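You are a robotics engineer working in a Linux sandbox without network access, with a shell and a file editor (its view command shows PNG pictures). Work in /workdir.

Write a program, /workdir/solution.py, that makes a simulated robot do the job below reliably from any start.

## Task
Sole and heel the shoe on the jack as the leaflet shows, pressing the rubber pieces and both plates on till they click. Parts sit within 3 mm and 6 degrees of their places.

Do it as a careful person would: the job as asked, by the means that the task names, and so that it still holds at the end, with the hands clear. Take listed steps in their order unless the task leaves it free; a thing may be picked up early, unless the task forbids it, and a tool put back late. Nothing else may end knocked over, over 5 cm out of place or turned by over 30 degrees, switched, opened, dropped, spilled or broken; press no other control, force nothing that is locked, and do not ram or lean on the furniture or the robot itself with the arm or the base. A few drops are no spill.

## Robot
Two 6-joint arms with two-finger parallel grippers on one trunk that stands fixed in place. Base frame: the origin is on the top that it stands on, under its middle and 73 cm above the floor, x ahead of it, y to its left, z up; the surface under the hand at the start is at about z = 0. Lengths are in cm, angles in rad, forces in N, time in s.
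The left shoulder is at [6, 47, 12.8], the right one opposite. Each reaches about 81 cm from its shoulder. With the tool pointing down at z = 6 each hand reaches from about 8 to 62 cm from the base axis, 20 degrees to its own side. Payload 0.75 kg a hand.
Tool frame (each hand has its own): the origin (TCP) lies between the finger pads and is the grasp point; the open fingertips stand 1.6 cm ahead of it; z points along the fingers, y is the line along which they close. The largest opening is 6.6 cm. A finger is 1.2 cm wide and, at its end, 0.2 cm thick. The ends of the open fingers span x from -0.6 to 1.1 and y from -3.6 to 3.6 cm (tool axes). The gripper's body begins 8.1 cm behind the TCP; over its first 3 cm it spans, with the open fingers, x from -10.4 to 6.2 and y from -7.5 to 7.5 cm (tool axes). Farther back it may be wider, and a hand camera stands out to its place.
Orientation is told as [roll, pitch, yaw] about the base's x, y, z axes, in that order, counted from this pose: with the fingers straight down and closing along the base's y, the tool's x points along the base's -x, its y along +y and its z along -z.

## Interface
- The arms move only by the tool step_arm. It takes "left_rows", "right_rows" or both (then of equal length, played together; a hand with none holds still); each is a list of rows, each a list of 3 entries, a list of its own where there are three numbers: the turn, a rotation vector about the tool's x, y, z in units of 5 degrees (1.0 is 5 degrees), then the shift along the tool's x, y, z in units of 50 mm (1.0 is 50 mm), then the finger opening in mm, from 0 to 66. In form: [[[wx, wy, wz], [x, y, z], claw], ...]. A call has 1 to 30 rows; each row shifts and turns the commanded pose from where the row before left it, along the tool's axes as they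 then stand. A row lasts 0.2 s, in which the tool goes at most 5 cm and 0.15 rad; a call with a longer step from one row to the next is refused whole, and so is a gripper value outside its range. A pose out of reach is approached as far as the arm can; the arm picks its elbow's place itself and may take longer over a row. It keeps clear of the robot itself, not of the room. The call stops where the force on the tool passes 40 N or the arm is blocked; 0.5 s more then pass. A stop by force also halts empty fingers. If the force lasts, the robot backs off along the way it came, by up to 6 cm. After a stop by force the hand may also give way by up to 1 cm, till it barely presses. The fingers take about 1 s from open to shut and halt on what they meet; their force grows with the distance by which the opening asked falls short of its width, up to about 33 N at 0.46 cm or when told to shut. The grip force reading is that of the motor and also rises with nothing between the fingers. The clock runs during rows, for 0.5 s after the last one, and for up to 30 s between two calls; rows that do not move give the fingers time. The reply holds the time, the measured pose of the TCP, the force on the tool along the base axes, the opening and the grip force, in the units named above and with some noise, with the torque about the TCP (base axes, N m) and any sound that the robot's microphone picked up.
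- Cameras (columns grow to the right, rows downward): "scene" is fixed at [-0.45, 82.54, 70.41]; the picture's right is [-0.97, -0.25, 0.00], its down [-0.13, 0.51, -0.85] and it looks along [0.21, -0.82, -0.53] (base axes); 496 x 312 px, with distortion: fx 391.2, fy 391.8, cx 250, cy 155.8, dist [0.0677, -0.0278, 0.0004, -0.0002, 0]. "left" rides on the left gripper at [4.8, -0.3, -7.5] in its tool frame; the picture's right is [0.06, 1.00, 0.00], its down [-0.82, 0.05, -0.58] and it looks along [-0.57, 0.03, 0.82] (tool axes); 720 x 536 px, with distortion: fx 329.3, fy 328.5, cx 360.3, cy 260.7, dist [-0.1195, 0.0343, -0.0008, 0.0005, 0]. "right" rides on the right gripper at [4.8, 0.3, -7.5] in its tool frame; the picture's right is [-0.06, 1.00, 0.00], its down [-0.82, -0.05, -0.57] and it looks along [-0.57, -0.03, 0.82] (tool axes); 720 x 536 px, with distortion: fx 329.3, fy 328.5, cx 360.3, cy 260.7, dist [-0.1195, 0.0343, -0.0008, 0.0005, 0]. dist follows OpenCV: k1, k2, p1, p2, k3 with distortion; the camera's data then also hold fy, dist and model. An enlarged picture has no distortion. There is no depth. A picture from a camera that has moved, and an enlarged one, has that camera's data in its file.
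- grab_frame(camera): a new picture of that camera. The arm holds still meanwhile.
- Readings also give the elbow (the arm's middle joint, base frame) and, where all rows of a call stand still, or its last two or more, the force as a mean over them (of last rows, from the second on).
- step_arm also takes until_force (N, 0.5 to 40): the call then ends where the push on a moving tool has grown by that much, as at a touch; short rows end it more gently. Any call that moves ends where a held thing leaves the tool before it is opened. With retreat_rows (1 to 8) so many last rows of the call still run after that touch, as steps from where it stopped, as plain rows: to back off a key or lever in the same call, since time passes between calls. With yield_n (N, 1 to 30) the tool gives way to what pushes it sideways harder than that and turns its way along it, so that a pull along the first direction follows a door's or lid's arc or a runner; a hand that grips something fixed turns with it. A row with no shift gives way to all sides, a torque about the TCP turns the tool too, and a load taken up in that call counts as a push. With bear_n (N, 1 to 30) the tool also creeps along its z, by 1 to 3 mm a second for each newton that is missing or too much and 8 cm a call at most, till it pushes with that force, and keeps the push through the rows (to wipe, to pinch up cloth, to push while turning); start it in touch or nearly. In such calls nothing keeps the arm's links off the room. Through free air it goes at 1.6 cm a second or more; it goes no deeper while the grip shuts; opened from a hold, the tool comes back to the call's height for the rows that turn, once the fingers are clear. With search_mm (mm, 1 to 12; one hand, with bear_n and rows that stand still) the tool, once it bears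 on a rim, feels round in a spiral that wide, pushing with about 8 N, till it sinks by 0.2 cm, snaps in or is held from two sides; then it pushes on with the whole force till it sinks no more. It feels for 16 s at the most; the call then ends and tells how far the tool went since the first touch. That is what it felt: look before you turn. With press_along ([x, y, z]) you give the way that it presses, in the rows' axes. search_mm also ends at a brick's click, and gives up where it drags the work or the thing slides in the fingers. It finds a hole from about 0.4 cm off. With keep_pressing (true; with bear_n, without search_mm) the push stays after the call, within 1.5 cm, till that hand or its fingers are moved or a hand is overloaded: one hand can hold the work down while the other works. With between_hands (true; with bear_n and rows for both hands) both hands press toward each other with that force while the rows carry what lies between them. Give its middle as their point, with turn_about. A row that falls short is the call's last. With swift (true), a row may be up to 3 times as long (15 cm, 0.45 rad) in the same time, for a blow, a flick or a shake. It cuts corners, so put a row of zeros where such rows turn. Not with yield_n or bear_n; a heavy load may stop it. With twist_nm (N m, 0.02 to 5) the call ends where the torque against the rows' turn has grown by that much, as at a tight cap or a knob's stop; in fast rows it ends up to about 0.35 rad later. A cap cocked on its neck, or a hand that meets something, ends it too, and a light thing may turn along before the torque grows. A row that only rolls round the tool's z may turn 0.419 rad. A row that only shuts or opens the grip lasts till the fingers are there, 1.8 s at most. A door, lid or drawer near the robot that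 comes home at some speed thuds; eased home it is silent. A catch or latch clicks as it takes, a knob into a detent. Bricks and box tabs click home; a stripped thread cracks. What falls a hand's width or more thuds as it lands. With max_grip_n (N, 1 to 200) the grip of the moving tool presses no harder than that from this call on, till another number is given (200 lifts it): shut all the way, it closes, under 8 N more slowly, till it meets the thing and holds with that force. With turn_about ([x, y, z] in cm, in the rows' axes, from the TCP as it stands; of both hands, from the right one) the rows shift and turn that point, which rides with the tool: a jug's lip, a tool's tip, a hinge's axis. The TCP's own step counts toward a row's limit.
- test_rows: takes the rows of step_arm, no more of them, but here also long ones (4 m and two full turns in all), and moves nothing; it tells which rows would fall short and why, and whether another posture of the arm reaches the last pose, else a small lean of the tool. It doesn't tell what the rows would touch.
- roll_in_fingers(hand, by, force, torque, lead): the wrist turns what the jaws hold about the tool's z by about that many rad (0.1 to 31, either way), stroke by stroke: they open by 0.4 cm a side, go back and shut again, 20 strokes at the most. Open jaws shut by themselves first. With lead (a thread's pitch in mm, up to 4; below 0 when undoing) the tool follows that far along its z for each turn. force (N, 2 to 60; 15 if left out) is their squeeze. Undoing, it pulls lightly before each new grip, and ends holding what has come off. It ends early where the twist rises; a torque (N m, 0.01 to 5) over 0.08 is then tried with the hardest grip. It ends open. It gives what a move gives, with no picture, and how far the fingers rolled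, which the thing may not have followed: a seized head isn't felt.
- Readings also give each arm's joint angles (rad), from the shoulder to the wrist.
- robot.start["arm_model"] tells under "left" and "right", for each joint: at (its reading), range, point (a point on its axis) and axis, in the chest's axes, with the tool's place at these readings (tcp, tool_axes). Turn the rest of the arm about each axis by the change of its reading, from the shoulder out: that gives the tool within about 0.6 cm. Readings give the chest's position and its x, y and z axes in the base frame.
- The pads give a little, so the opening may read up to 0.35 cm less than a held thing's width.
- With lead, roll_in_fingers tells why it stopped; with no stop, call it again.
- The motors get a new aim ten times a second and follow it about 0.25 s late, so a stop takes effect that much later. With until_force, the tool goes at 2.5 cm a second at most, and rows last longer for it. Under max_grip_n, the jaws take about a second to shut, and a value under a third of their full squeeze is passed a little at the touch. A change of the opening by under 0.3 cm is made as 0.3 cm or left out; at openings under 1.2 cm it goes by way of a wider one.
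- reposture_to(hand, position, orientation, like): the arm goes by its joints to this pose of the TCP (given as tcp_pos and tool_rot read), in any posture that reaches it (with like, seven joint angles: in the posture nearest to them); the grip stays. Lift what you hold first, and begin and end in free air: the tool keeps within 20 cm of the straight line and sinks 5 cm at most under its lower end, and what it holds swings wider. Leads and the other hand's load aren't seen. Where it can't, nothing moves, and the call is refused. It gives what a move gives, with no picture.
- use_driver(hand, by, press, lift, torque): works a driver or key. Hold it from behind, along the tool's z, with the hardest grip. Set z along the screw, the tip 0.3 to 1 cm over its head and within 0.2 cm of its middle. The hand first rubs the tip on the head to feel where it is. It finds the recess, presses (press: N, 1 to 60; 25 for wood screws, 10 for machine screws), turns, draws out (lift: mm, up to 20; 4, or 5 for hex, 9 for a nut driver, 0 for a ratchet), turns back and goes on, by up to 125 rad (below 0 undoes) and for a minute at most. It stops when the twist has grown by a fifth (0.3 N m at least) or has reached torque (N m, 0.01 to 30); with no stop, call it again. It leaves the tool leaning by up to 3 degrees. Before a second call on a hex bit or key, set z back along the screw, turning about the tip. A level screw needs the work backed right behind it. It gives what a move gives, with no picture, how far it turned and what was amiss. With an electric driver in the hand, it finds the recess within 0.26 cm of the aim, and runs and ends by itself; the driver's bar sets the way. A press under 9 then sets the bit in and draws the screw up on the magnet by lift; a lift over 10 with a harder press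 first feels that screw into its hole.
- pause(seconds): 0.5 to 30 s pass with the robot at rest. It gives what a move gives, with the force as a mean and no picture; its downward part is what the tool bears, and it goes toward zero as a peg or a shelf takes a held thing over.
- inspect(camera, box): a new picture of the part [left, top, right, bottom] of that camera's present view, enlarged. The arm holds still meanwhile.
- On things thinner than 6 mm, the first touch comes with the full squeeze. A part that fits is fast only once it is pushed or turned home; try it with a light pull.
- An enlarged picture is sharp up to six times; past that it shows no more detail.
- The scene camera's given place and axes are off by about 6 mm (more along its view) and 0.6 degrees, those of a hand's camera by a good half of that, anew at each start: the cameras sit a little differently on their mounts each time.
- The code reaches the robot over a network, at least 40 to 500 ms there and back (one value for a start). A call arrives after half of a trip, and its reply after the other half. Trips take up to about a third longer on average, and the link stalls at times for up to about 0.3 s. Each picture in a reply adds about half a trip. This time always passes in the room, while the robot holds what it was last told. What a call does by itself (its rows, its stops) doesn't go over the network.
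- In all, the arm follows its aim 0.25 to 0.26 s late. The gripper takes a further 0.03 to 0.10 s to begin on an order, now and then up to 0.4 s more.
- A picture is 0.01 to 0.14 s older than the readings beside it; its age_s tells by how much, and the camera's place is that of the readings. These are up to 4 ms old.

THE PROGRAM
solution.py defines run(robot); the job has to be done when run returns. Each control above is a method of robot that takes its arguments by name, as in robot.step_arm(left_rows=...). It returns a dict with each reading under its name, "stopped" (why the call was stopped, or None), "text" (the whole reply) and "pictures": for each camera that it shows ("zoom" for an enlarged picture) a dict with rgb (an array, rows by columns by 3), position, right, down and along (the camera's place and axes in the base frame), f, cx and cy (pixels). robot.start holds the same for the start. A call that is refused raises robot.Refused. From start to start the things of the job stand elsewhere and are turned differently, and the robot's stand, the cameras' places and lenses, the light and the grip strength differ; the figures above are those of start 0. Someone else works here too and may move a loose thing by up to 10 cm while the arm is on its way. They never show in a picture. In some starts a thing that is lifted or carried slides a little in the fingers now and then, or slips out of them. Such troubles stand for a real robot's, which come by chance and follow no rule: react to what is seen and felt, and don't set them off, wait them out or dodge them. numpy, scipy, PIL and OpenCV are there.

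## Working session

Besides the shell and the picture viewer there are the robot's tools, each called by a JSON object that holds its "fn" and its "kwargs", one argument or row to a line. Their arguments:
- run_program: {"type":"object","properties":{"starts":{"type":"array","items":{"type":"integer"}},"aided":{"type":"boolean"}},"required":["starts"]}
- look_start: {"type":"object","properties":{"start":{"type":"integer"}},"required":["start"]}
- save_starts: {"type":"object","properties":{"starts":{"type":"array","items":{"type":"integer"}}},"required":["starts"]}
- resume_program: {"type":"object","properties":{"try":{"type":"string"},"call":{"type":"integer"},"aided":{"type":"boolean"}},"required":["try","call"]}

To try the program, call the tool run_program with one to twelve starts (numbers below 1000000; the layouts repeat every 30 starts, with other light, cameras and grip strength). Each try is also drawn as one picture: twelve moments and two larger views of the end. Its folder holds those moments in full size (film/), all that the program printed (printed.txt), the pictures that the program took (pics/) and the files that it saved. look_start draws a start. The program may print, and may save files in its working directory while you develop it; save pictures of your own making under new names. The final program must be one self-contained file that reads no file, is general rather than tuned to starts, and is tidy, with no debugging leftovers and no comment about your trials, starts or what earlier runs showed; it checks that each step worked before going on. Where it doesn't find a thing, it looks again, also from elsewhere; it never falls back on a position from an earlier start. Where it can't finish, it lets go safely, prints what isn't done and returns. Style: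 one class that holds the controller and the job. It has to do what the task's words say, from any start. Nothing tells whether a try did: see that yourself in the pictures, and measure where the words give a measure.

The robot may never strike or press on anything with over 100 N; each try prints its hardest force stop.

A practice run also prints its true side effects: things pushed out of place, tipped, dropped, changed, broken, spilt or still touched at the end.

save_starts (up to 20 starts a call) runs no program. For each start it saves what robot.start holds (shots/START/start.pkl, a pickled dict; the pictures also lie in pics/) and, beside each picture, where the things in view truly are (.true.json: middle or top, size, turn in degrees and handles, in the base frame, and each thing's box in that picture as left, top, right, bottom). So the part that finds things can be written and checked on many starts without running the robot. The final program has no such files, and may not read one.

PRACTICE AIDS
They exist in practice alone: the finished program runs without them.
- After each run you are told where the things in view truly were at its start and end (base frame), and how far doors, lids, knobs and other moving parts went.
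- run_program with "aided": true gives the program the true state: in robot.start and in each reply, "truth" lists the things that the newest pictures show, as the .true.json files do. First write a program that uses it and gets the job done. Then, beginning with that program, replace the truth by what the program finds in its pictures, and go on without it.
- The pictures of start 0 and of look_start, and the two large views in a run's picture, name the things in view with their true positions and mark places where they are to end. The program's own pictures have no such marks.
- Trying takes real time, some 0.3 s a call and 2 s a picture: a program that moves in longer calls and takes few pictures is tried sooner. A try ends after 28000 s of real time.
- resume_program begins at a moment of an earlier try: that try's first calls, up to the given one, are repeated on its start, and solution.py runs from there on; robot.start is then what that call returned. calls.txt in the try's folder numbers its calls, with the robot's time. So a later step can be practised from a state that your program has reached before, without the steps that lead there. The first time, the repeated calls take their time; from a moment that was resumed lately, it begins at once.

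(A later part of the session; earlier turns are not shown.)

```bash
cd /workdir && cat src/a_base.py src/b_shapes.py
```

```text
"""Sole and heel the shoe on the jack, in the order of the leaflet.

Every thing is found by fitting its known outline to the edges in the hand cameras' pictures.
The shoe also serves as the target on which both arms calibrate their own joints. Lengths are
in cm, angles in rad, and poses are 4 x 4 matrices. A twist is a small motion: a turn about
a pivot, then a shift, both along the base axes.
"""
import itertools
from types import SimpleNamespace as Record

import cv2
import numpy as np
from numpy.linalg import inv, norm
from scipy.linalg import block_diag
from scipy.ndimage import gaussian_filter1d
from scipy.optimize import lsq_linear
from scipy.spatial.transform import Rotation

# ---------------------------------------------------------------------------- rigid motions


def shift(x=0.0, y=0.0, z=0.0):
    pose = np.eye(4)
    pose[:3, 3] = x, y, z
    return pose


def turn(x=0.0, y=0.0, z=0.0):
    pose = np.eye(4)
    pose[:3, :3] = cv2.Rodrigues(np.array([x, y, z], float))[0]
    return pose


def turn_of(pose):
    return Rotation.from_matrix(pose[:3, :3]).as_rotvec()


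def carry(pose, points):
    return np.asarray(points, float) @ pose[:3, :3].T + pose[:3, 3]


def twisted(pose, twist, pivot):
    return shift(*(pivot + twist[3:])) @ turn(*twist[:3]) @ shift(*-pivot) @ pose


def twist_between(start, end, pivot):
    motion = end @ inv(start)
    return np.r_[turn_of(motion), carry(motion, pivot) - pivot]


def slant(pose):
    """Angle between a frame's z and the vertical."""
    return np.arccos(np.clip(pose[2, 2], -1, 1))


def upright(pose):
    return shift(*pose[:3, 3]) @ turn(z=np.arctan2(pose[1, 0], pose[0, 0]))


def unit(vectors):
    return vectors / (norm(vectors, axis=-1, keepdims=True) + 1e-12)


# ---------------------------------------------------------------------------- the arms
# The "tool" frame has the TCP's axes and lies midway between the ends of the fingers.

DOWN = np.diag([-1.0, 1.0, -1.0, 1.0])
TIPS = shift(0.4, 0.0, 1.6)
ELBOW_OFFSET, UPPER_ARM, FOREARM, HAND = 5.955, 30.0, 30.0, 19.97
LOWEST = np.array([-1.9, -1.5, 0.5, -2.9, 0.2, -2.95])
HIGHEST = np.array([1.9, 1.15, 2.85, 2.9, 2.1, 2.95])
OPEN = 6.6


def shoulder(side):
    return np.array([6.0, -47.0 * side, 12.8])


def links(side, q):
    """Frames of the upper arm, the forearm and the TCP; side is +1 right, -1 left."""
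    upper = shift(*shoulder(side)) @ turn(z=side * q[0]) @ turn(y=q[1])
    fore = upper @ shift(ELBOW_OFFSET, 0, UPPER_ARM) @ turn(y=q[2])
    wrist = fore @ shift(z=FOREARM) @ turn(z=side * q[3]) @ turn(y=q[4]) @ turn(z=side * q[5])
    return upper, fore, wrist @ shift(z=HAND)


def forward(side, q):
    return links(side, q)[2]


def inverse(side, tcp):
    """Joint angles for one or many TCP poses, elbow up; a pose that is too far gives an elbow out of range."""
    x, y, z = (tcp[..., :3, 3] - HAND * tcp[..., :3, 2] - shoulder(side)).T
    upper = np.hypot(ELBOW_OFFSET, UPPER_ARM)
    crook = np.arctan2(ELBOW_OFFSET, UPPER_ARM)
    bend = np.arccos(np.clip((x * x + y * y + z * z - upper**2 - FOREARM**2) / (2 * upper * FOREARM), -1, 0.97))
    waist = np.arctan2(y, x)
    lean = np.arctan2(np.hypot(x, y), z) - crook - np.arctan2(FOREARM * np.sin(bend), upper + FOREARM * np.cos(bend))
    fore = Rotation.from_euler("ZY", np.array([waist, lean + bend + crook]).T).as_matrix()
    rest = fore.swapaxes(-1, -2) @ tcp[..., :3, :3]
    return np.array([side * waist, lean, bend + crook, side * np.arctan2(rest[..., 1, 2], rest[..., 0, 2]),
                     np.arccos(np.clip(rest[..., 2, 2], -1, 1)), side * np.arctan2(rest[..., 2, 1], -rest[..., 2, 0])]).T


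def in_range(q, margin=0.0):
    return np.all((q > LOWEST + margin) & (q < HIGHEST - margin), axis=-1)


def strain(q):
    """A cost for postures that are stretched or near the wrist's dead point."""
    _, _, elbow, twist, wrist, _ = q.T
    return 3 * np.maximum(1.15 - elbow, 0) ** 2 + 3 * np.maximum(0.55 - wrist, 0) ** 2 + 0.03 * twist**2


def lead(side, q, sense):
    """How far each joint's command must run ahead to overcome weight and friction."""
    reach = norm(forward(side, q)[:2, 3] - shoulder(side)[:2])
    rising = np.array([0.002, 0.004 - 0.00019 * reach, -0.001, 0.002, 0.0, 0.002])
    falling = np.array([-0.002, -0.011 - 0.00057 * reach, -0.012, 0.0, -0.005, -0.001])
    return np.where(sense > 0, rising, falling)


def tcp_of(reply, name):
    pose = shift(*reply[name + "_tcp_pos"])
    pose[:3, :3] = Rotation.from_euler("xyz", reply[name + "_tool_rot"]).as_matrix()
    return pose @ DOWN


def camera_of(picture):
    pose = shift(*picture["position"])
    axes = np.c_[picture["right"], picture["down"], picture["along"]]
    pose[:3, :3] = Rotation.from_matrix(axes).as_matrix()
    return pose


def both_fingers(points, opening):
    """Points given for one finger, with y counted outward from its pad, on both fingers."""
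    points = np.asarray(points, float) + [0, opening / 2, 0]
    return np.vstack([points, points * [1, -1, 1]])


FINGER_EDGES = [((0.5, 0, 0), (-0.5, 0, 0), 8), ((-0.5, 0, 0), (-2.156, 0.46, -4.6), 30),
                ((0.5, 0.165, 0), (1.013, 1.325, -2.6), 30)]
FINGER_HULL = [(0.5, 0, 0), (-0.5, 0, 0), (0.5, 0.17, 0), (-2.8, 0.5, -6), (1.02, 1.35, -2.6),
               (1.7, 2.2, -4.5), (2.8, 2.2, -6.5), (2.6, 0.5, -6.5), (-2.2, 0.2, -8), (2.0, 2.2, -8)]
FINGER_POINTS = [(x * (0.5 + 0.35 * d), y * (0.2 + 0.42 * d) + 0.08 * d * (1 - y), -d)
                 for d in (0, 0.8, 1.8, 3.2, 5) for x in (-1, 1) for y in (0, 1)]
BODY_BALLS = np.array([(0, y, -10.8, 2.4) for y in (-5.7, -2, 2, 5.7)]
                      + [(-9.4, y, -13.4, 2.3) for y in (-0.8, 0.8)]
                      + [(-5.5, 0, -14.5, 1.8), (5, 0, -9.8, 1.3), (0, 0, -15, 3.2), (0, 0, -21, 3.6)])
ARM_BALLS = [np.array([(0, 0, z) for z in (18, 24, 30)]),
             np.array([(0, 0, z) for z in (0, 6, 12, 18, 24)])]
ARM_RADIUS = 3.6


def block(pose, low, high):
    """An obstacle: the box between two corners that are given in the frame of pose."""
    low, high = np.array(low, float), np.array(high, float)
    return inv(pose @ shift(*(low + high) / 2)), (high - low) / 2


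def gaps(blocks, points):
    """Distance of each point from the nearest block, negative inside."""
    frames = np.array([frame for frame, _ in blocks])
    halves = np.array([half for _, half in blocks])
    local = points @ frames[:, :3, :3].transpose(0, 2, 1) + frames[:, None, :3, 3]
    beyond = np.abs(local) - halves[:, None]
    return (norm(np.maximum(beyond, 0), axis=2) + np.minimum(beyond.max(axis=2), 0)).min(axis=0)


# ---------------------------------------------------------------------------- the shoe and its parts
# Shoe frame: origin under the middle of the shoe at the height of the heel seat, x to the toe.

SEAT_HEIGHT = 13.25
STATIONS = -12.5 * np.cos(np.arange(25) * np.pi / 24)
INNER_SIDE = [-0.4, -0.92, -1.6, -2.21, -2.71, -3.03, -3.095, -3.055, -2.905, -2.65, -2.46, -2.66, -3.085,
              -3.62, -4.18, -4.48, -4.51, -4.465, -4.3, -3.89, -3.33, -2.7, -2.05, -1.41, -0.97]
OUTER_SIDE = [0.41, 0.915, 1.595, 2.205, 2.695, 3.01, 3.075, 3.04, 2.99, 3.01, 3.115, 3.42, 3.755,
              4.1, 4.42, 4.51, 4.33, 4.1, 3.735, 3.14, 2.42, 1.66, 0.93, 0.24, -0.21]
HEEL_PINS = [(-9.997, -0.004), (-7.367, -0.004)]
TOE_PINS = [(10.618, 0.758), (10.618, -1.635)]
PAD_HOLES = [(3.54, -0.04), (7.73, -0.04)]
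BRASS_HOLES = [(-10.946, 1.295), (-10.946, -1.303)]
PIN_RADIUS, PIN_TIP, HEEL_PIN_TOP, TOE_PIN_TOP = 0.19, 0.115, 3.08, 2.72


def rise(x):
    """Height of the bare shoe over its heel seat."""
    return np.interp(x, [-5.24, -3.975, 0.25, 1.52], [0.0, 0.185, 1.62, 1.805])


def sole_outline(end=12.5):
    x = np.r_[STATIONS[STATIONS < end], end]
    return np.vstack([np.c_[x, np.interp(x, STATIONS, INNER_SIDE)],
                      np.c_[x, np.interp(x, STATIONS, OUTER_SIDE)][::-1]])


def rounded(middle, half_length, half_width, corner, steps=1, rear=None):
    """A rectangle whose corners are cut off in so many steps along a circle."""
    points = []
    radii = (corner, rear or corner, rear or corner, corner)
    for quarter, (sign, corner) in enumerate(zip(((1, 1), (-1, 1), (-1, -1), (1, -1)), radii)):
        angle = (quarter + np.linspace(0, 1, steps + 1)) * np.pi / 2
        centre = np.multiply(sign, (half_length - corner, half_width - corner))
        points.append(centre + corner * np.c_[np.cos(angle), np.sin(angle)])
    return np.vstack(points) + middle


def holes(places, radius=0.25):
    return [rounded(place, radius, radius, radius, 3) for place in places]


def sample(polygon, height, spacing):
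    """Points along a polygon that lies on a surface, and the directions of its sides there."""
    points, along = [], []
    for start, end in zip(polygon, np.roll(polygon, -1, axis=0)):
        length = norm(end - start)
        count = int(np.ceil(length / spacing - 1e-6))
        points += [start + (end - start) * (k + 0.5) / count for k in range(count)]
        along += [unit(end - start)] * count
    points, along = np.array(points), np.array(along)
    slope = (height(points[:, 0] + 0.01 * along[:, 0]) - height(points[:, 0])) / 0.01
    return np.c_[points, height(points[:, 0])], unit(np.c_[along, slope])


def slab(name, outline, thick, level=0.0, bent=False, marks=(), places=(), spacing=0.2, **more):
    """A flat part, drawn counterclockwise in the shoe frame where it belongs.

    Its own frame lies in the middle of its underside. marks are holes or hollows in its faces.
    More may be told:
    colour   mean and spread of its tone against the table's
    lies     how it may rest on a table
    twins    the turns that leave it the same
    grips    the lines (x, y, direction) across which it may be pinched
    bite     the height of the fingertips over its underside
    places   where pins or pegs hold it
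    entry    the height over its seat at which these engage
    pegs     the length of its own pegs
    sunk     whether it drops into a hollow
    soft     whether a pinch squeezes it
    combs    the lines across which it may stand proud after it is let go
    press    where to press it for the click
    """
    outline = np.array(outline, float)
    middle = (outline.min(axis=0) + outline.max(axis=0)) / 2
    base = rise(middle[0]) if bent else 0.0

    def height(x):
        return rise(x + middle[0]) - base if bent else np.zeros_like(x)

    def slope(x):
        return (height(x + 0.05) - height(x - 0.05)) / 0.1

    outline = outline - middle
    rim, along = sample(outline, height, spacing)
    out = unit(np.c_[along[:, 1], -along[:, 0], np.zeros(len(rim))])
    sector = np.round(np.arctan2(out[:, 1], out[:, 0]) / (np.pi / 2)).astype(int) % 4
    lines = [sample(np.array(mark) - middle, height, spacing) for mark in marks]
    inner = np.vstack([rim[:: len(rim) // 12, :2] * [k, k - 0.15] for k in (0.4, 0.75)])
    usual = dict(pins=[], pieces=[], colour=None, shiny=False, lies=[np.eye(4)], twins=[np.eye(4)], bite=0.1,
                 entry=thick, pegs=0.0, sunk=False, soft=False, combs=[], press=None)
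    return Record(name=name, thick=thick, height=height, slope=slope, rim=rim, along=along,
                  out=out, up=unit(np.c_[-slope(rim[:, 0]), np.zeros(len(rim)), np.ones(len(rim))]),
                  weight=len(rim) / 4 / np.bincount(sector)[sector],
                  marks=np.vstack([np.zeros((0, 3))] + [points for points, _ in lines]),
                  marks_along=np.vstack([np.zeros((0, 3))] + [way for _, way in lines]),
                  inner=np.c_[inner, height(inner[:, 0]) + thick], size=norm(rim, axis=1).max(),
                  places=np.array([(x, y, level + base + height(x - middle[0])) for x, y in places]),
                  seat=shift(*middle, level + base), **{**usual, **more})


def sketch(marks=np.zeros((0, 3)), along=np.zeros((0, 3)), pins=(), pieces=()):
    """A model with no rim of its own: lines, pins as (foot, top), and (part, pose) pieces."""
    return Record(rim=None, marks=marks, marks_along=along, pins=pins, pieces=pieces)


def squeezed(part, share):
    """A soft part as it looks when it is pinched to a share of its width."""
    narrow = [1.0, share, 1.0]
    return Record(**{**vars(part), "rim": part.rim * narrow, "marks": part.marks * narrow, "inner": part.inner * narrow})


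def half_turns(thick, *axes):
    return [np.eye(4)] + [shift(z=thick / 2) @ turn(*np.pi * np.eye(3)[axis]) @ shift(z=-thick / 2) for axis in axes]


def under(part, pose, points, margin=0.0):
    """Which of some points lie within a part's outline, seen from above."""
    outline = carry(pose, part.rim)[:, :2].astype(np.float32)
    return np.array([cv2.pointPolygonTest(outline, (float(x), float(y)), True) > -margin for x, y, _ in points], bool)


def blocks_of(part, pose, depth=0.0):
    """Boxes that enclose a part, slice by slice, and what lies so deep under it."""
    x = part.rim[:, 0]
    cuts = np.linspace(x.min(), x.max(), int(np.ptp(x) / 1.8) + 2)
    found = []
    for start, end in zip(cuts, cuts[1:]):
        low, high = part.height(np.array([start, end]))
        frame = shift(start, 0, low) @ turn(y=-np.arctan2(high - low, end - start))
        across = part.rim[(x > start - 0.1) & (x < end + 0.1), 1]
        found.append(block(pose @ frame, (0, across.min(), -depth),
                           (np.hypot(end - start, high - low), across.max(), part.thick)))
    return found


def holds_of(part, lines, bite, tilts=np.arange(-0.84, 0.85, 0.12)):
    """Every way to set the fingers astride a part across some lines, with their tips at the height of bite.

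    Each has the tool's pose in the part's frame, the width there, the normal of the face that is turned
    to the hand, a cost, and whether it is near enough to the middle to carry the part level.
    """
    found = []
    for rank, (x, y, direction) in enumerate(lines):
        frame = shift(*(x, y) - part.seat[:2, 3]) @ turn(z=direction)
        local = carry(inv(frame), part.rim)
        span = local[np.abs(local[:, 0]) < 0.5, 1]
        x, y, _ = carry(frame, (0, (span.max() + span.min()) / 2, 0))
        middle = shift(x, y, part.height(x)) @ turn(y=-np.arctan(part.slope(x))) @ turn(z=direction) @ shift(z=part.thick / 2)
        faces = [(middle @ turn(y=flip), np.ptp(span), part.thick) for flip in (0, np.pi)]
        faces += [(middle @ turn(x=roll), part.thick, 0.7) for roll in (np.pi / 2, -np.pi / 2) if np.ptp(span) < 2]
        for (face, width, depth), side, tilt in itertools.product(faces, (0, np.pi), tilts):
            corner = shift(-0.4 * np.tanh(tilt / 0.3), 0, bite - depth / 2 + 0.5 * abs(np.sin(tilt)))
            found.append((face @ turn(z=side) @ corner @ turn(y=tilt) @ DOWN, width, face[:3, 2],
                          0.15 * rank + 1.5 * tilt**2, abs(x) < 4.5))
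    return Record(**dict(zip(("tool", "width", "up", "cost", "firm"), map(np.array, zip(*found)))))


TAN = (0.13, -0.2, 0.03), (0.03, 0.06, 0.17)
BROWN = (0.16, 0.018, -0.45), (0.035, 0.035, 0.18)
BLACK = (-0.115, 0.213, -0.88), (0.03, 0.035, 0.22)
STEEL = (-0.105, 0.185, 0.15), (0.03, 0.04, 0.35)
WHITE = (-0.09, 0.15, 0.3), (0.03, 0.04, 0.2)
SHADE = np.array([0.04, -0.07, -0.55])
HEEL_GRIPS = [(-6.1, 0, 0.05), (-7.2, 0, 0.03)]

SHOE = slab("shoe", sole_outline(), 0.0, bent=True, spacing=0.3,
            marks=[rounded((5.88, -0.062), 2.965, 2.467, 1.193), rounded((-1.863, 0.38), 4.49, 0.77, 0.0)])
SHOE.pins = [carry(inv(SHOE.seat), [(x, y, rise(x)), (x, y, top)])
             for places, top in ((HEEL_PINS, HEEL_PIN_TOP), (TOE_PINS, TOE_PIN_TOP)) for x, y in places]
SHANK = slab("steel shank", rounded((-1.863, 0.38), 4.4, 0.7, 0.29), 0.3, -0.3, bent=True, spacing=0.12,
             colour=STEEL, shiny=True, twins=half_turns(0.3, 1),
             lies=[turn(y=0.24), turn(x=np.pi / 2) @ turn(y=0.24), turn(x=-np.pi / 2) @ turn(y=0.24)],
             grips=[(x, 0.38, 0) for x in (-1.863, -0.7, -3.0, 0.9, -4.6)], bite=-0.03,
             sunk=True, combs=[(1.3, 0.38, 0), (-4.7, 0.38, 0)])
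CORK = slab("cork filler", rounded((5.88, -0.062), 2.895, 2.395, 1.19), 0.4, 1.405,
            colour=((0.21, -0.225, -0.27), (0.04, 0.05, 0.2)), twins=half_turns(0.4, 0, 1, 2),
            grips=[(5.88, -0.062, k * np.pi / 2) for k in (0, 1)] + [(5.88 + x, -0.062, 0) for x in (-1.1, 1.1)],
            sunk=True, combs=[(7.3, -0.062, 0), (4.45, -0.062, 0)])
OUTSOLE = slab("leather outsole", sole_outline(), 0.5, 0.0, bent=True, spacing=0.3,
               marks=holes(HEEL_PINS + TOE_PINS + PAD_HOLES), colour=TAN, lies=[turn(y=0.1)],
               grips=[(-3.6, 0, 0.06), (-2.7, 0, 0.03), (-5.2, 0, 0.08), (-7.2, 0, 0.03)], bite=0.05,
               places=HEEL_PINS, entry=HEEL_PIN_TOP, combs=[(11.5, -0.45, 0)])
LIFTS = [slab(f"{kind} heel lift", sole_outline(-5.38), 0.5, level, marks=holes(HEEL_PINS, 0.28), colour=colour,
              grips=HEEL_GRIPS, places=HEEL_PINS, entry=HEEL_PIN_TOP - level)
         for level, (kind, colour) in zip((0.5, 1.0, 1.5, 2.0), [("brown", BROWN), ("tan", TAN)] * 2)]
RUBBER = slab("rubber heel piece", sole_outline(-5.38), 0.6, 2.5, marks=holes(HEEL_PINS + BRASS_HOLES), colour=BLACK, soft=True,
              grips=HEEL_GRIPS, bite=0.15, places=HEEL_PINS, entry=HEEL_PIN_TOP - 2.5, press=(-8.68, 0))
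BRASS = slab("brass heel plate", [(-12.28, 0.87), (-12.28, -0.87), (-11.95, -1.43), (-11.45, -1.95), (-10.9, -2.32),
                                  (-10.25, -2.6), (-9.65, -2.735), (-9.65, 2.735), (-10.25, 2.6), (-10.9, 2.32),
                                  (-11.45, 1.95), (-11.95, 1.43)], 0.4, 3.1, spacing=0.15,
             colour=((0.12, -0.75, 0.0), (0.1, 0.25, 0.35)), shiny=True, grips=[(-11, 0, np.pi / 2)],
             places=BRASS_HOLES, entry=0.4, pegs=0.4, press=(-10.9, 0))
PAD = slab("rubber grip pad", rounded((5.635, -0.04), 3.295, 2.69, 1.8, 4, 1.37), 0.4, 2.305, colour=BLACK, soft=True,
           grips=[(x, 0, 0) for x in (5.5, 4.4, 6.6)], places=PAD_HOLES, entry=0.45, pegs=0.45, press=(5.635, -0.04))
TOE = slab("steel toe plate", [(9.63, -3.72), (10.45, -3.25), (11.1, -2.77), (11.55, -2.32), (11.97, -1.85),
                               (12.345, -1.22), (12.345, 0.0), (11.97, 0.73), (11.55, 1.29), (11.1, 1.82),
                               (10.45, 2.44), (9.63, 3.035)], 0.4, 2.305, marks=holes(TOE_PINS), spacing=0.15,
           colour=STEEL, shiny=True, grips=[(11, -0.6, np.pi / 2)],
           places=TOE_PINS, entry=TOE_PIN_TOP - 2.305, press=(10.65, -0.44))
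LEAFLET_ORDER = [SHANK, CORK, OUTSOLE, *LIFTS, RUBBER, BRASS, PAD, TOE]

# The boards' posts: corners (x, y, x, y) and height.
SOLE_POSTS = [(3.3, -6.7, 7.7, -2.3, 3.6), (-10.3, -6.05, -7.2, -2.95, 1.8), (-5.1, 4.8, -4.1, 7.2, 3.6),
              (-12.9, 4.8, -11.9, 7.2, 1.8), (-0.1, 4.7, 3.1, 7.3, 1.8), (9.3, 4.7, 12.1, 7.3, 1.8)]
BOARD = slab("board", rounded((0, 0), 14, 9, 0.0), 0.8, spacing=0.4, colour=WHITE)
POSTS = sketch(pieces=[(post, post.seat) for post in (slab("post", [(a, b), (c, b), (c, d), (a, d)], 0.0, top)
                                                      for a, b, c, d, top in SOLE_POSTS)])
LEAFLET = slab("leaflet", rounded((0, 0), 21, 14.1, 0.0), 0.0, spacing=0.7)
LEAFLET_FACE = shift(0, -4.82, 13.25) @ turn(x=np.radians(70))


def footing(layers, part):
    """Of the layers on the shoe, the one that a part is to rest on, and its model less the edges that are covered."""
    top = max(k for k, layer in enumerate(layers) if under(layer.part, layer.pose, [part.seat[:3, 3]])[0])
    base, pose = layers[top].part, layers[top].pose
    rim, marks = np.ones(len(base.rim), bool), np.ones(len(base.marks), bool)
    for later in layers[top + 1:]:
        rim &= ~under(later.part, later.pose, carry(pose, base.rim), 0.3)
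        marks &= ~under(later.part, later.pose, carry(pose, base.marks), 0.1)
    changes = dict(weight=base.weight * rim, marks=base.marks[marks], marks_along=base.marks_along[marks])
    return layers[top], Record(**{**vars(base), **changes})


def pins_for(part):
    """A model of the pins that a part goes onto, in the shoe frame."""
    return sketch(pins=[(foot, foot + [0, 0, part.entry]) for foot in part.places if not part.pegs])
```

```bash
cd /workdir && cat src/c_vision.py
```

```text
# ---------------------------------------------------------------------------- seeing


def project(view, points):
    local = carry(inv(view.pose), points)
    return view.centre + view.f * local[:, :2] / np.maximum(local[:, 2:], 0.5)


def pixels_at(image, places):
    places = np.clip(places, -1e4, 1e4).astype(np.float32).reshape(len(places), -1, 2)
    return cv2.remap(image, places, None, cv2.INTER_LINEAR, borderMode=cv2.BORDER_REPLICATE)


def in_sight(view, points):
    return pixels_at(view.hidden, project(view, points))[:, 0] == 0


def hide(view, polygon, margin):
    """Mark what lies behind a polygon of pixels, so that no edge is taken from there."""
    polygon = np.clip(polygon, -1e4, 1e4).astype(np.int32)
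    cv2.fillPoly(view.hidden, [polygon], 255)
    cv2.polylines(view.hidden, [polygon], True, 255, 2 * int(margin))


def hide_part(view, part, pose):
    for z in (0.0, part.thick):
        hide(view, project(view, carry(pose, part.rim + [0, 0, z])), 5)


def rim_edges(part, eye, f):
    """The edges of a part's rim that a camera at eye can tell apart, as (points, directions, weights)."""
    sight = eye - part.rim
    distance = norm(sight, axis=1)
    over = (sight * part.up).sum(axis=1) > part.thick / 2
    apart = (sight * part.out).sum(axis=1) / distance * part.thick * f / distance
    behind = apart > (4 if part.shiny else 0.7)
    crease = ~behind | (apart > 4)
    shares = (1.0, 0.4) if part.shiny else (0.3, 1.0)
    for shown, top, weight in ((crease, over, np.where(behind, shares[0], 1.0)), (behind, ~over, shares[1])):
        shown = shown & (part.weight > 0)
        yield (part.rim + np.outer(top, [0, 0, part.thick]))[shown], part.along[shown], (part.weight * weight)[shown]


def pin_edges(foot, top, eye):
    """The far half of a pin's blunt tip, and its two flanks under the taper."""
    away = unit((top - eye) * [1, 1, 0])
    across = np.cross(away, [0, 0, 1])
    angle = np.linspace(0, np.pi, 7)[:, None]
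    yield (top + PIN_TIP * (np.cos(angle) * across + np.sin(angle) * away),
           np.cos(angle) * away - np.sin(angle) * across, np.ones(7))
    drops = np.outer(np.arange(0.25, (top - foot)[2] - 0.1, 0.15), [0, 0, 1])
    for sign in (-1, 1):
        yield top + sign * PIN_RADIUS * across - drops, unit(drops), np.ones(len(drops))


def edges(part, eye, f):
    """All edges of a model for a camera at eye (in its frame): points, directions and weights."""
    found = [(part.marks, part.marks_along, np.ones(len(part.marks)))]
    if part.rim is not None:
        found = [(part.marks + [0, 0, part.thick * (eye[2] > 0)], *found[0][1:]), *rim_edges(part, eye, f)]
    for foot, top in part.pins:
        found += pin_edges(foot, top, eye)
    for piece, pose in part.pieces:
        points, along, weight = edges(piece, carry(inv(pose), eye), f)
        found.append((carry(pose, points), along @ pose[:3, :3].T, weight))
    return [np.concatenate(column) for column in zip(*found)]


def nearest_edges(view, points, along, reach):
    """For each model point, the image edge across it: normal, distance in pixels, strength."""
    place = project(view, points)
    way = unit(project(view, points + 0.01 * along) - place)
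    normal = np.c_[way[:, 1], -way[:, 0]]
    steps = np.arange(-reach - 2, reach + 2.01, 0.5)
    lines = place[:, None] + steps[:, None] * normal[:, None]
    strips = [pixels_at(view.image, lines + k * way[:, None]) for k in (-1.5, 0.0, 1.5)]
    slope = 2 * norm(gaussian_filter1d(sum(strips) / 3, 1.2, axis=1, order=1), axis=2)
    drift = norm(gaussian_filter1d(strips[2] - strips[0], 1.2, axis=1), axis=2) / 3
    peak = (slope > np.roll(slope, 1, axis=1)) & (slope >= np.roll(slope, -1, axis=1))
    peak &= (slope > view.faint) & (slope > 1.5 * drift) & (np.abs(steps) <= reach)
    peak &= pixels_at(view.hidden, lines) == 0
    merit = peak * np.sqrt(slope) * np.exp(-0.5 * (steps / (0.6 * reach)) ** 2)
    best, each = merit.argmax(axis=1).clip(1, len(steps) - 2), np.arange(len(points))
    before, at, after = (slope[each, best + k] for k in (-1, 0, 1))
    distance = steps[best] + 0.25 * (before - after) / np.minimum(before - 2 * at + after, -1e-6)
    found = merit.max(axis=1) > 0
    return normal, np.where(found, distance, 0.0), np.where(found, at, 0.0)


def fit(view, part, guess, spread, reach):
    """Pull a part's edges onto those of the picture.

    spread is how far off the guess may be (a twist), reach how far away in cm edges are sought.
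    The result tells the pose, how well the picture fixes it, the share of the edges in sight
    and the share of those that the picture bears out.
    """
    pose, prior = guess, np.diag(1 / np.square(spread))
    scale = view.f / max(norm(guess[:3, 3] - view.pose[:3, 3]), 5.0)
    finest = max(2.0, 0.04 * scale)
    widest = np.clip(reach * scale, finest, 30.0)
    for width in np.r_[widest, np.geomspace(widest, finest, 7), finest]:
        points, along, weight = edges(part, carry(inv(pose), view.pose[:3, 3]), view.f)
        points, along = carry(pose, points), along @ pose[:3, :3].T
        visible = in_sight(view, points)
        normal, distance, strength = nearest_edges(view, points, along, width)
        local = carry(inv(view.pose), points)
        depth = np.maximum(local[:, 2:], 0.5)
        pull = np.c_[normal, -(normal * local[:, :2] / depth).sum(axis=1)] * view.f / depth @ view.pose[:3, :3].T
        rows = np.c_[np.cross(points - pose[:3, 3], pull), pull]
        trust = visible * weight * np.minimum(strength / (3 * view.faint), 1) / (1 + (distance / (0.3 * width)) ** 2)
        trust /= (0.5 * width) ** 2
        information = rows.T @ (rows * trust[:, None])
        drawn = twist_between(pose, guess, pose[:3, 3])
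        step = np.linalg.solve(information + prior, rows.T @ (trust * distance) + prior @ drawn)
        pose = twisted(pose, step, pose[:3, 3])
    borne = (strength > 0) * np.exp(-np.square(distance / (0.5 * finest)))
    seen = (weight * visible).sum()
    return Record(pose=pose, information=information, seen=seen / weight.sum(),
                  support=(weight * visible * borne).sum() / max(seen, 1.0))


def direction_maps(image, blur, faint):
    """Twelve maps of how strongly the picture has an edge whose normal points each way."""
    gx, gy = (cv2.Sobel(image, -1, *order) / 8 for order in ((1, 0), (0, 1)))
    cos2, sin2 = (gx * gx - gy * gy).sum(axis=2), 2 * (gx * gy).sum(axis=2)
    power = np.hypot(cos2, sin2) + 1e-9
    gain = np.minimum(np.sqrt(power) / faint, 1) / power
    cos2, sin2 = (cv2.GaussianBlur(channel * gain, (0, 0), blur) for channel in (cos2, sin2))
    return [cos2 * float(np.cos(2 * a)) + sin2 * float(np.sin(2 * a)) for a in np.arange(12) * np.pi / 12]


def best_shifts(maps, places, kinds, weights, size):
    """Score of a template at each of size (columns, rows) shifts; places count from the maps' corner."""
    total = np.zeros(size[::-1], np.float32)
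    for (x, y), kind, weight in zip(np.round(places).astype(int), kinds, weights):
        cv2.scaleAdd(maps[kind][y:y + size[1], x:x + size[0]], float(weight), total, total)
    return total


def tone(colours):
    """Redness, blueness and brightness, such that a colour cast or an exposure only shifts them."""
    red, green, blue = np.moveaxis(np.log(colours + 8), -1, 0)
    return np.stack([red - green, blue - green, green], axis=-1)


def likeness(view, part, colours):
    """How near some colours are to a part's, from 0 to 1; in a close view the hand may shade it."""
    if part.colour is None or view.table is None:
        return np.ones(colours.shape[:-1], np.float32)
    mean, spread = part.colour
    miss = tone(colours) - view.table - mean
    miss -= np.clip(miss[..., 2:] / SHADE[2], 0, view.shade) * SHADE
    return (1 + np.square(miss / spread).sum(axis=-1) / 8) ** -2


def plan_maps(view, part, sheet, shape):
    """The picture laid out on a plane: its direction maps, and last its likeness to a part's colour."""
    local = (inv(view.pose) @ sheet)[:3, [0, 1, 3]]
    warp = np.array([[view.f, 0, view.centre[0]], [0, view.f, view.centre[1]], [0, 0, 1]]) @ local
    finer = view.f * norm(sheet[:3, 0]) / norm(local @ [shape[0] / 2, shape[1] / 2, 1])
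    flags = cv2.INTER_LINEAR | cv2.WARP_INVERSE_MAP
    image = cv2.warpPerspective(cv2.GaussianBlur(view.image, (0, 0), 0.4 * finer), warp, shape, flags=flags)
    blind = cv2.warpPerspective(view.hidden, warp, shape, flags=flags, borderValue=255) > 0
    blind |= np.add.outer(local[2, 1] * np.arange(shape[1]), local[2, 0] * np.arange(shape[0])) + local[2, 2] < 1
    blind = cv2.dilate(blind.astype(np.uint8), np.ones((3, 3))) > 0
    maps = direction_maps(image, 1.0, 2.5 * view.faint) + [likeness(view, part, image)]
    return [np.where(blind, 0.2, layer).astype(np.float32) for layer in maps]


def sweep(view, part, planes, half, yaws, count, lie=np.eye(4)):
    """The likeliest poses of a part that lies on one of some planes, up to half = (x, y) from its origin."""
    scale = min(30 / part.size, 6.0)
    border = int(part.size * scale) + 3
    size = np.round(2 * np.array(half) * scale).astype(int) + 1
    picks = np.searchsorted(np.cumsum(part.weight), (np.arange(48) + 0.5) / 48 * part.weight.sum())
    every = len(part.marks) // 16 + 1
    points = carry(lie, np.vstack([part.rim[picks], part.marks[::every]]) + [0, 0, part.thick])
    along = carry(lie, np.vstack([part.along[picks], part.marks_along[::every]]))
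    inner = carry(lie, part.inner)
    weights = np.r_[np.full(len(points), 1 / len(points)), np.full(len(inner), 0.6 / len(inner))]
    found = []
    for plane in planes:
        sheet = plane @ shift(*-np.array(half) - border / scale, points[:, 2].mean()) @ np.diag([1 / scale] * 3 + [1])
        maps = plan_maps(view, part, sheet, tuple(int(n) for n in size + 2 * border))
        if maps[12].max() < 0.25:
            continue
        for yaw in yaws:
            kinds = np.round((np.arctan2(along[:, 1], along[:, 0]) + yaw) * 12 / np.pi + 6).astype(int) % 12
            places = carry(turn(z=yaw), np.vstack([points, inner]))[:, :2] * scale + border
            score = best_shifts(maps, places, np.r_[kinds, [12] * len(inner)], weights, size)
            for _ in range(count):
                _, value, _, place = cv2.minMaxLoc(score)
                found.append((value, plane @ shift(*np.array(place) / scale - half) @ turn(z=yaw) @ lie))
                cv2.circle(score, place, int(1.5 * scale), -1.0, -1)
    kept = []
    for _, pose in sorted(found, key=lambda entry: -entry[0]):
        if all(departure(part, pose, other) > 0.45 * part.size for other in kept):
            kept.append(pose)
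            if len(kept) == count:
                break
    return kept


def departure(part, pose, other):
    """How far any point of a part's rim lies from where it would at another pose that looks the same."""
    rim = part.rim[::8]
    return min(norm(carry(pose @ twin, rim) - carry(other, rim), axis=1).max() for twin in part.twins)


def judge(view, part, guess, spread, reach):
    """A fit with its merit: how well edges and colour speak for the part being there."""
    result = fit(view, part, guess, spread, reach)
    inner = carry(result.pose, part.inner)
    shown = in_sight(view, inner)
    colour = np.median(likeness(view, part, pixels_at(view.image, project(view, inner))[shown, 0])) if shown.any() else 0
    result.colour = colour
    result.merit = result.support * colour**0.3 * min(1.0, 0.4 + 0.75 * result.seen) * (result.seen > 0.3)
    return result


def search(view, part, planes, half, count=4, lies=None):
    """Fits of a part, at any yaw, on some planes; the best comes first."""
    yaws = np.arange(0, 2 * np.pi, 0.09)
    guesses = [pose for lie in lies or part.lies for pose in sweep(view, part, planes, half, yaws, count, lie)]
    results = [judge(view, part, guess, [0.12] * 3 + [0.8] * 3, 0.3 + 0.06 * part.size) for guess in guesses]
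    return sorted(results, key=lambda result: -result.merit)


def finger_model(opening):
    points = np.vstack([np.linspace(start, end, count + 2)[1:-1] for start, end, count in FINGER_EDGES])
    along = np.vstack([np.tile(unit(np.subtract(end, start)), (count, 1)) for start, end, count in FINGER_EDGES])
    return sketch(both_fingers(points, opening), both_fingers(along, 0))


def find_fingers(view, tool, opening):
    """Where the fingers are in a picture, as a fit of the tool frame."""
    model = finger_model(opening)
    points, along = model.marks, model.marks_along
    place = project(view, carry(tool, points))
    way = project(view, carry(tool, points + 0.01 * along)) - place
    kinds = np.round(np.arctan2(way[:, 1], way[:, 0]) * 12 / np.pi + 6).astype(int) % 12
    span = int(0.14 * view.f)
    maps = [np.pad(layer, 400) for layer in direction_maps(view.image, 2.0, 6 * view.faint)]
    score = best_shifts(maps, place + 400 - span, kinds, np.ones(len(kinds)), np.array([2 * span + 1] * 2))
    aside = (np.array(cv2.minMaxLoc(score)[3]) - span) / view.f * 9.5
    guess = shift(*view.pose[:3, :2] @ aside) @ tool
    fits = [fit(view, model, shift(*ahead * view.pose[:3, 2]) @ guess, [0.008] * 3 + [0.4] * 3, 0.3)
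            for ahead in (0.0, -0.5, 0.5)]
    return max(fits, key=lambda result: result.support)


def polish(view, part, best, spread):
    """Jolt a fit in turn along each of its freedoms, to free it from edges that are not the part's."""
    for _ in range(4):
        middle = best.pose[:3, 3]
        ray, axes = middle - view.pose[:3, 3], best.pose[:3, :3].T
        jolts = [np.r_[0, 0, 0, way] for way in (0.1 * part.size * axes[0], 0.2 * axes[1], 0.04 * ray)]
        jolts += [np.r_[0.15 * axis, 0, 0, 0] for axis in axes[:2]]
        tried = [judge(view, part, twisted(best.pose, sign * jolt, middle), spread, 0.15 + 0.04 * part.size)
                 for jolt in jolts for sign in (1, -1)]
        before, best = best, max(tried + [best], key=lambda result: result.merit)
        if best.merit < before.merit + 0.02:
            break
    return best


def recognise(view, part, guess, half):
    """The best fit of a part near where it was last seen, also if it now leans or lies otherwise."""
    spread, place = [0.12] * 3 + [0.6] * 3, shift(*guess[:3, 3])
    guesses = [guess] + sweep(view, part, [guess], (half, half), np.arange(-0.2, 0.21, 0.08), 3)
    guesses += [pose @ turn(z=np.pi) for pose in guesses if part is PAD]
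    results = [judge(view, part, pose, spread, 0.3 + 0.06 * part.size) for pose in guesses]
    leaning = [place @ turn(lean * np.cos(way), lean * np.sin(way)) for lean, step in ((0.3, 1.05), (0.65, 0.7))
               for way in np.arange(0, 6.2, step)]
    for planes in ([place, shift(z=-1.2) @ place], leaning, None):
        best = polish(view, part, max(results, key=lambda result: result.merit), spread)
        if best.merit > 0.66 or planes is None:
            return best
        results = [best] + search(view, part, planes, (half, half), 5)


def absorb(thing, view, result):
    """Take a fit as a thing's pose, bettered by what earlier views told unless it has moved since."""
    pose, middle = result.pose, result.pose[:3, 3]
    ray = middle - view.pose[:3, 3]
    doubt = inv(result.information / 10 + np.diag([20.0] * 3 + [1.0] * 3)) + np.diag([0.012**2] * 3 + [0.0] * 3)
    doubt[3:, 3:] += np.outer(ray, ray) * (0.012 if thing.part is not SHANK else 0.02) ** 2
    if thing.view is not None:
        earlier = min((thing.pose @ twin for twin in thing.part.twins), key=lambda other: norm(other - pose))
        miss = twist_between(pose, earlier, middle)
        moved = min(norm(view.q - thing.view.q), 2.0) if view.arm is thing.view.arm else 2.0
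        both = inv(doubt + thing.doubt + np.diag([(0.002 + 0.003 * moved) ** 2] * 3 + [(0.015 + 0.12 * moved) ** 2] * 3))
        if miss @ both @ miss < 30:
            pose, doubt = twisted(pose, doubt @ both @ miss, middle), doubt - doubt @ both @ doubt
    thing.pose, thing.doubt, thing.view = pose, doubt, view
```

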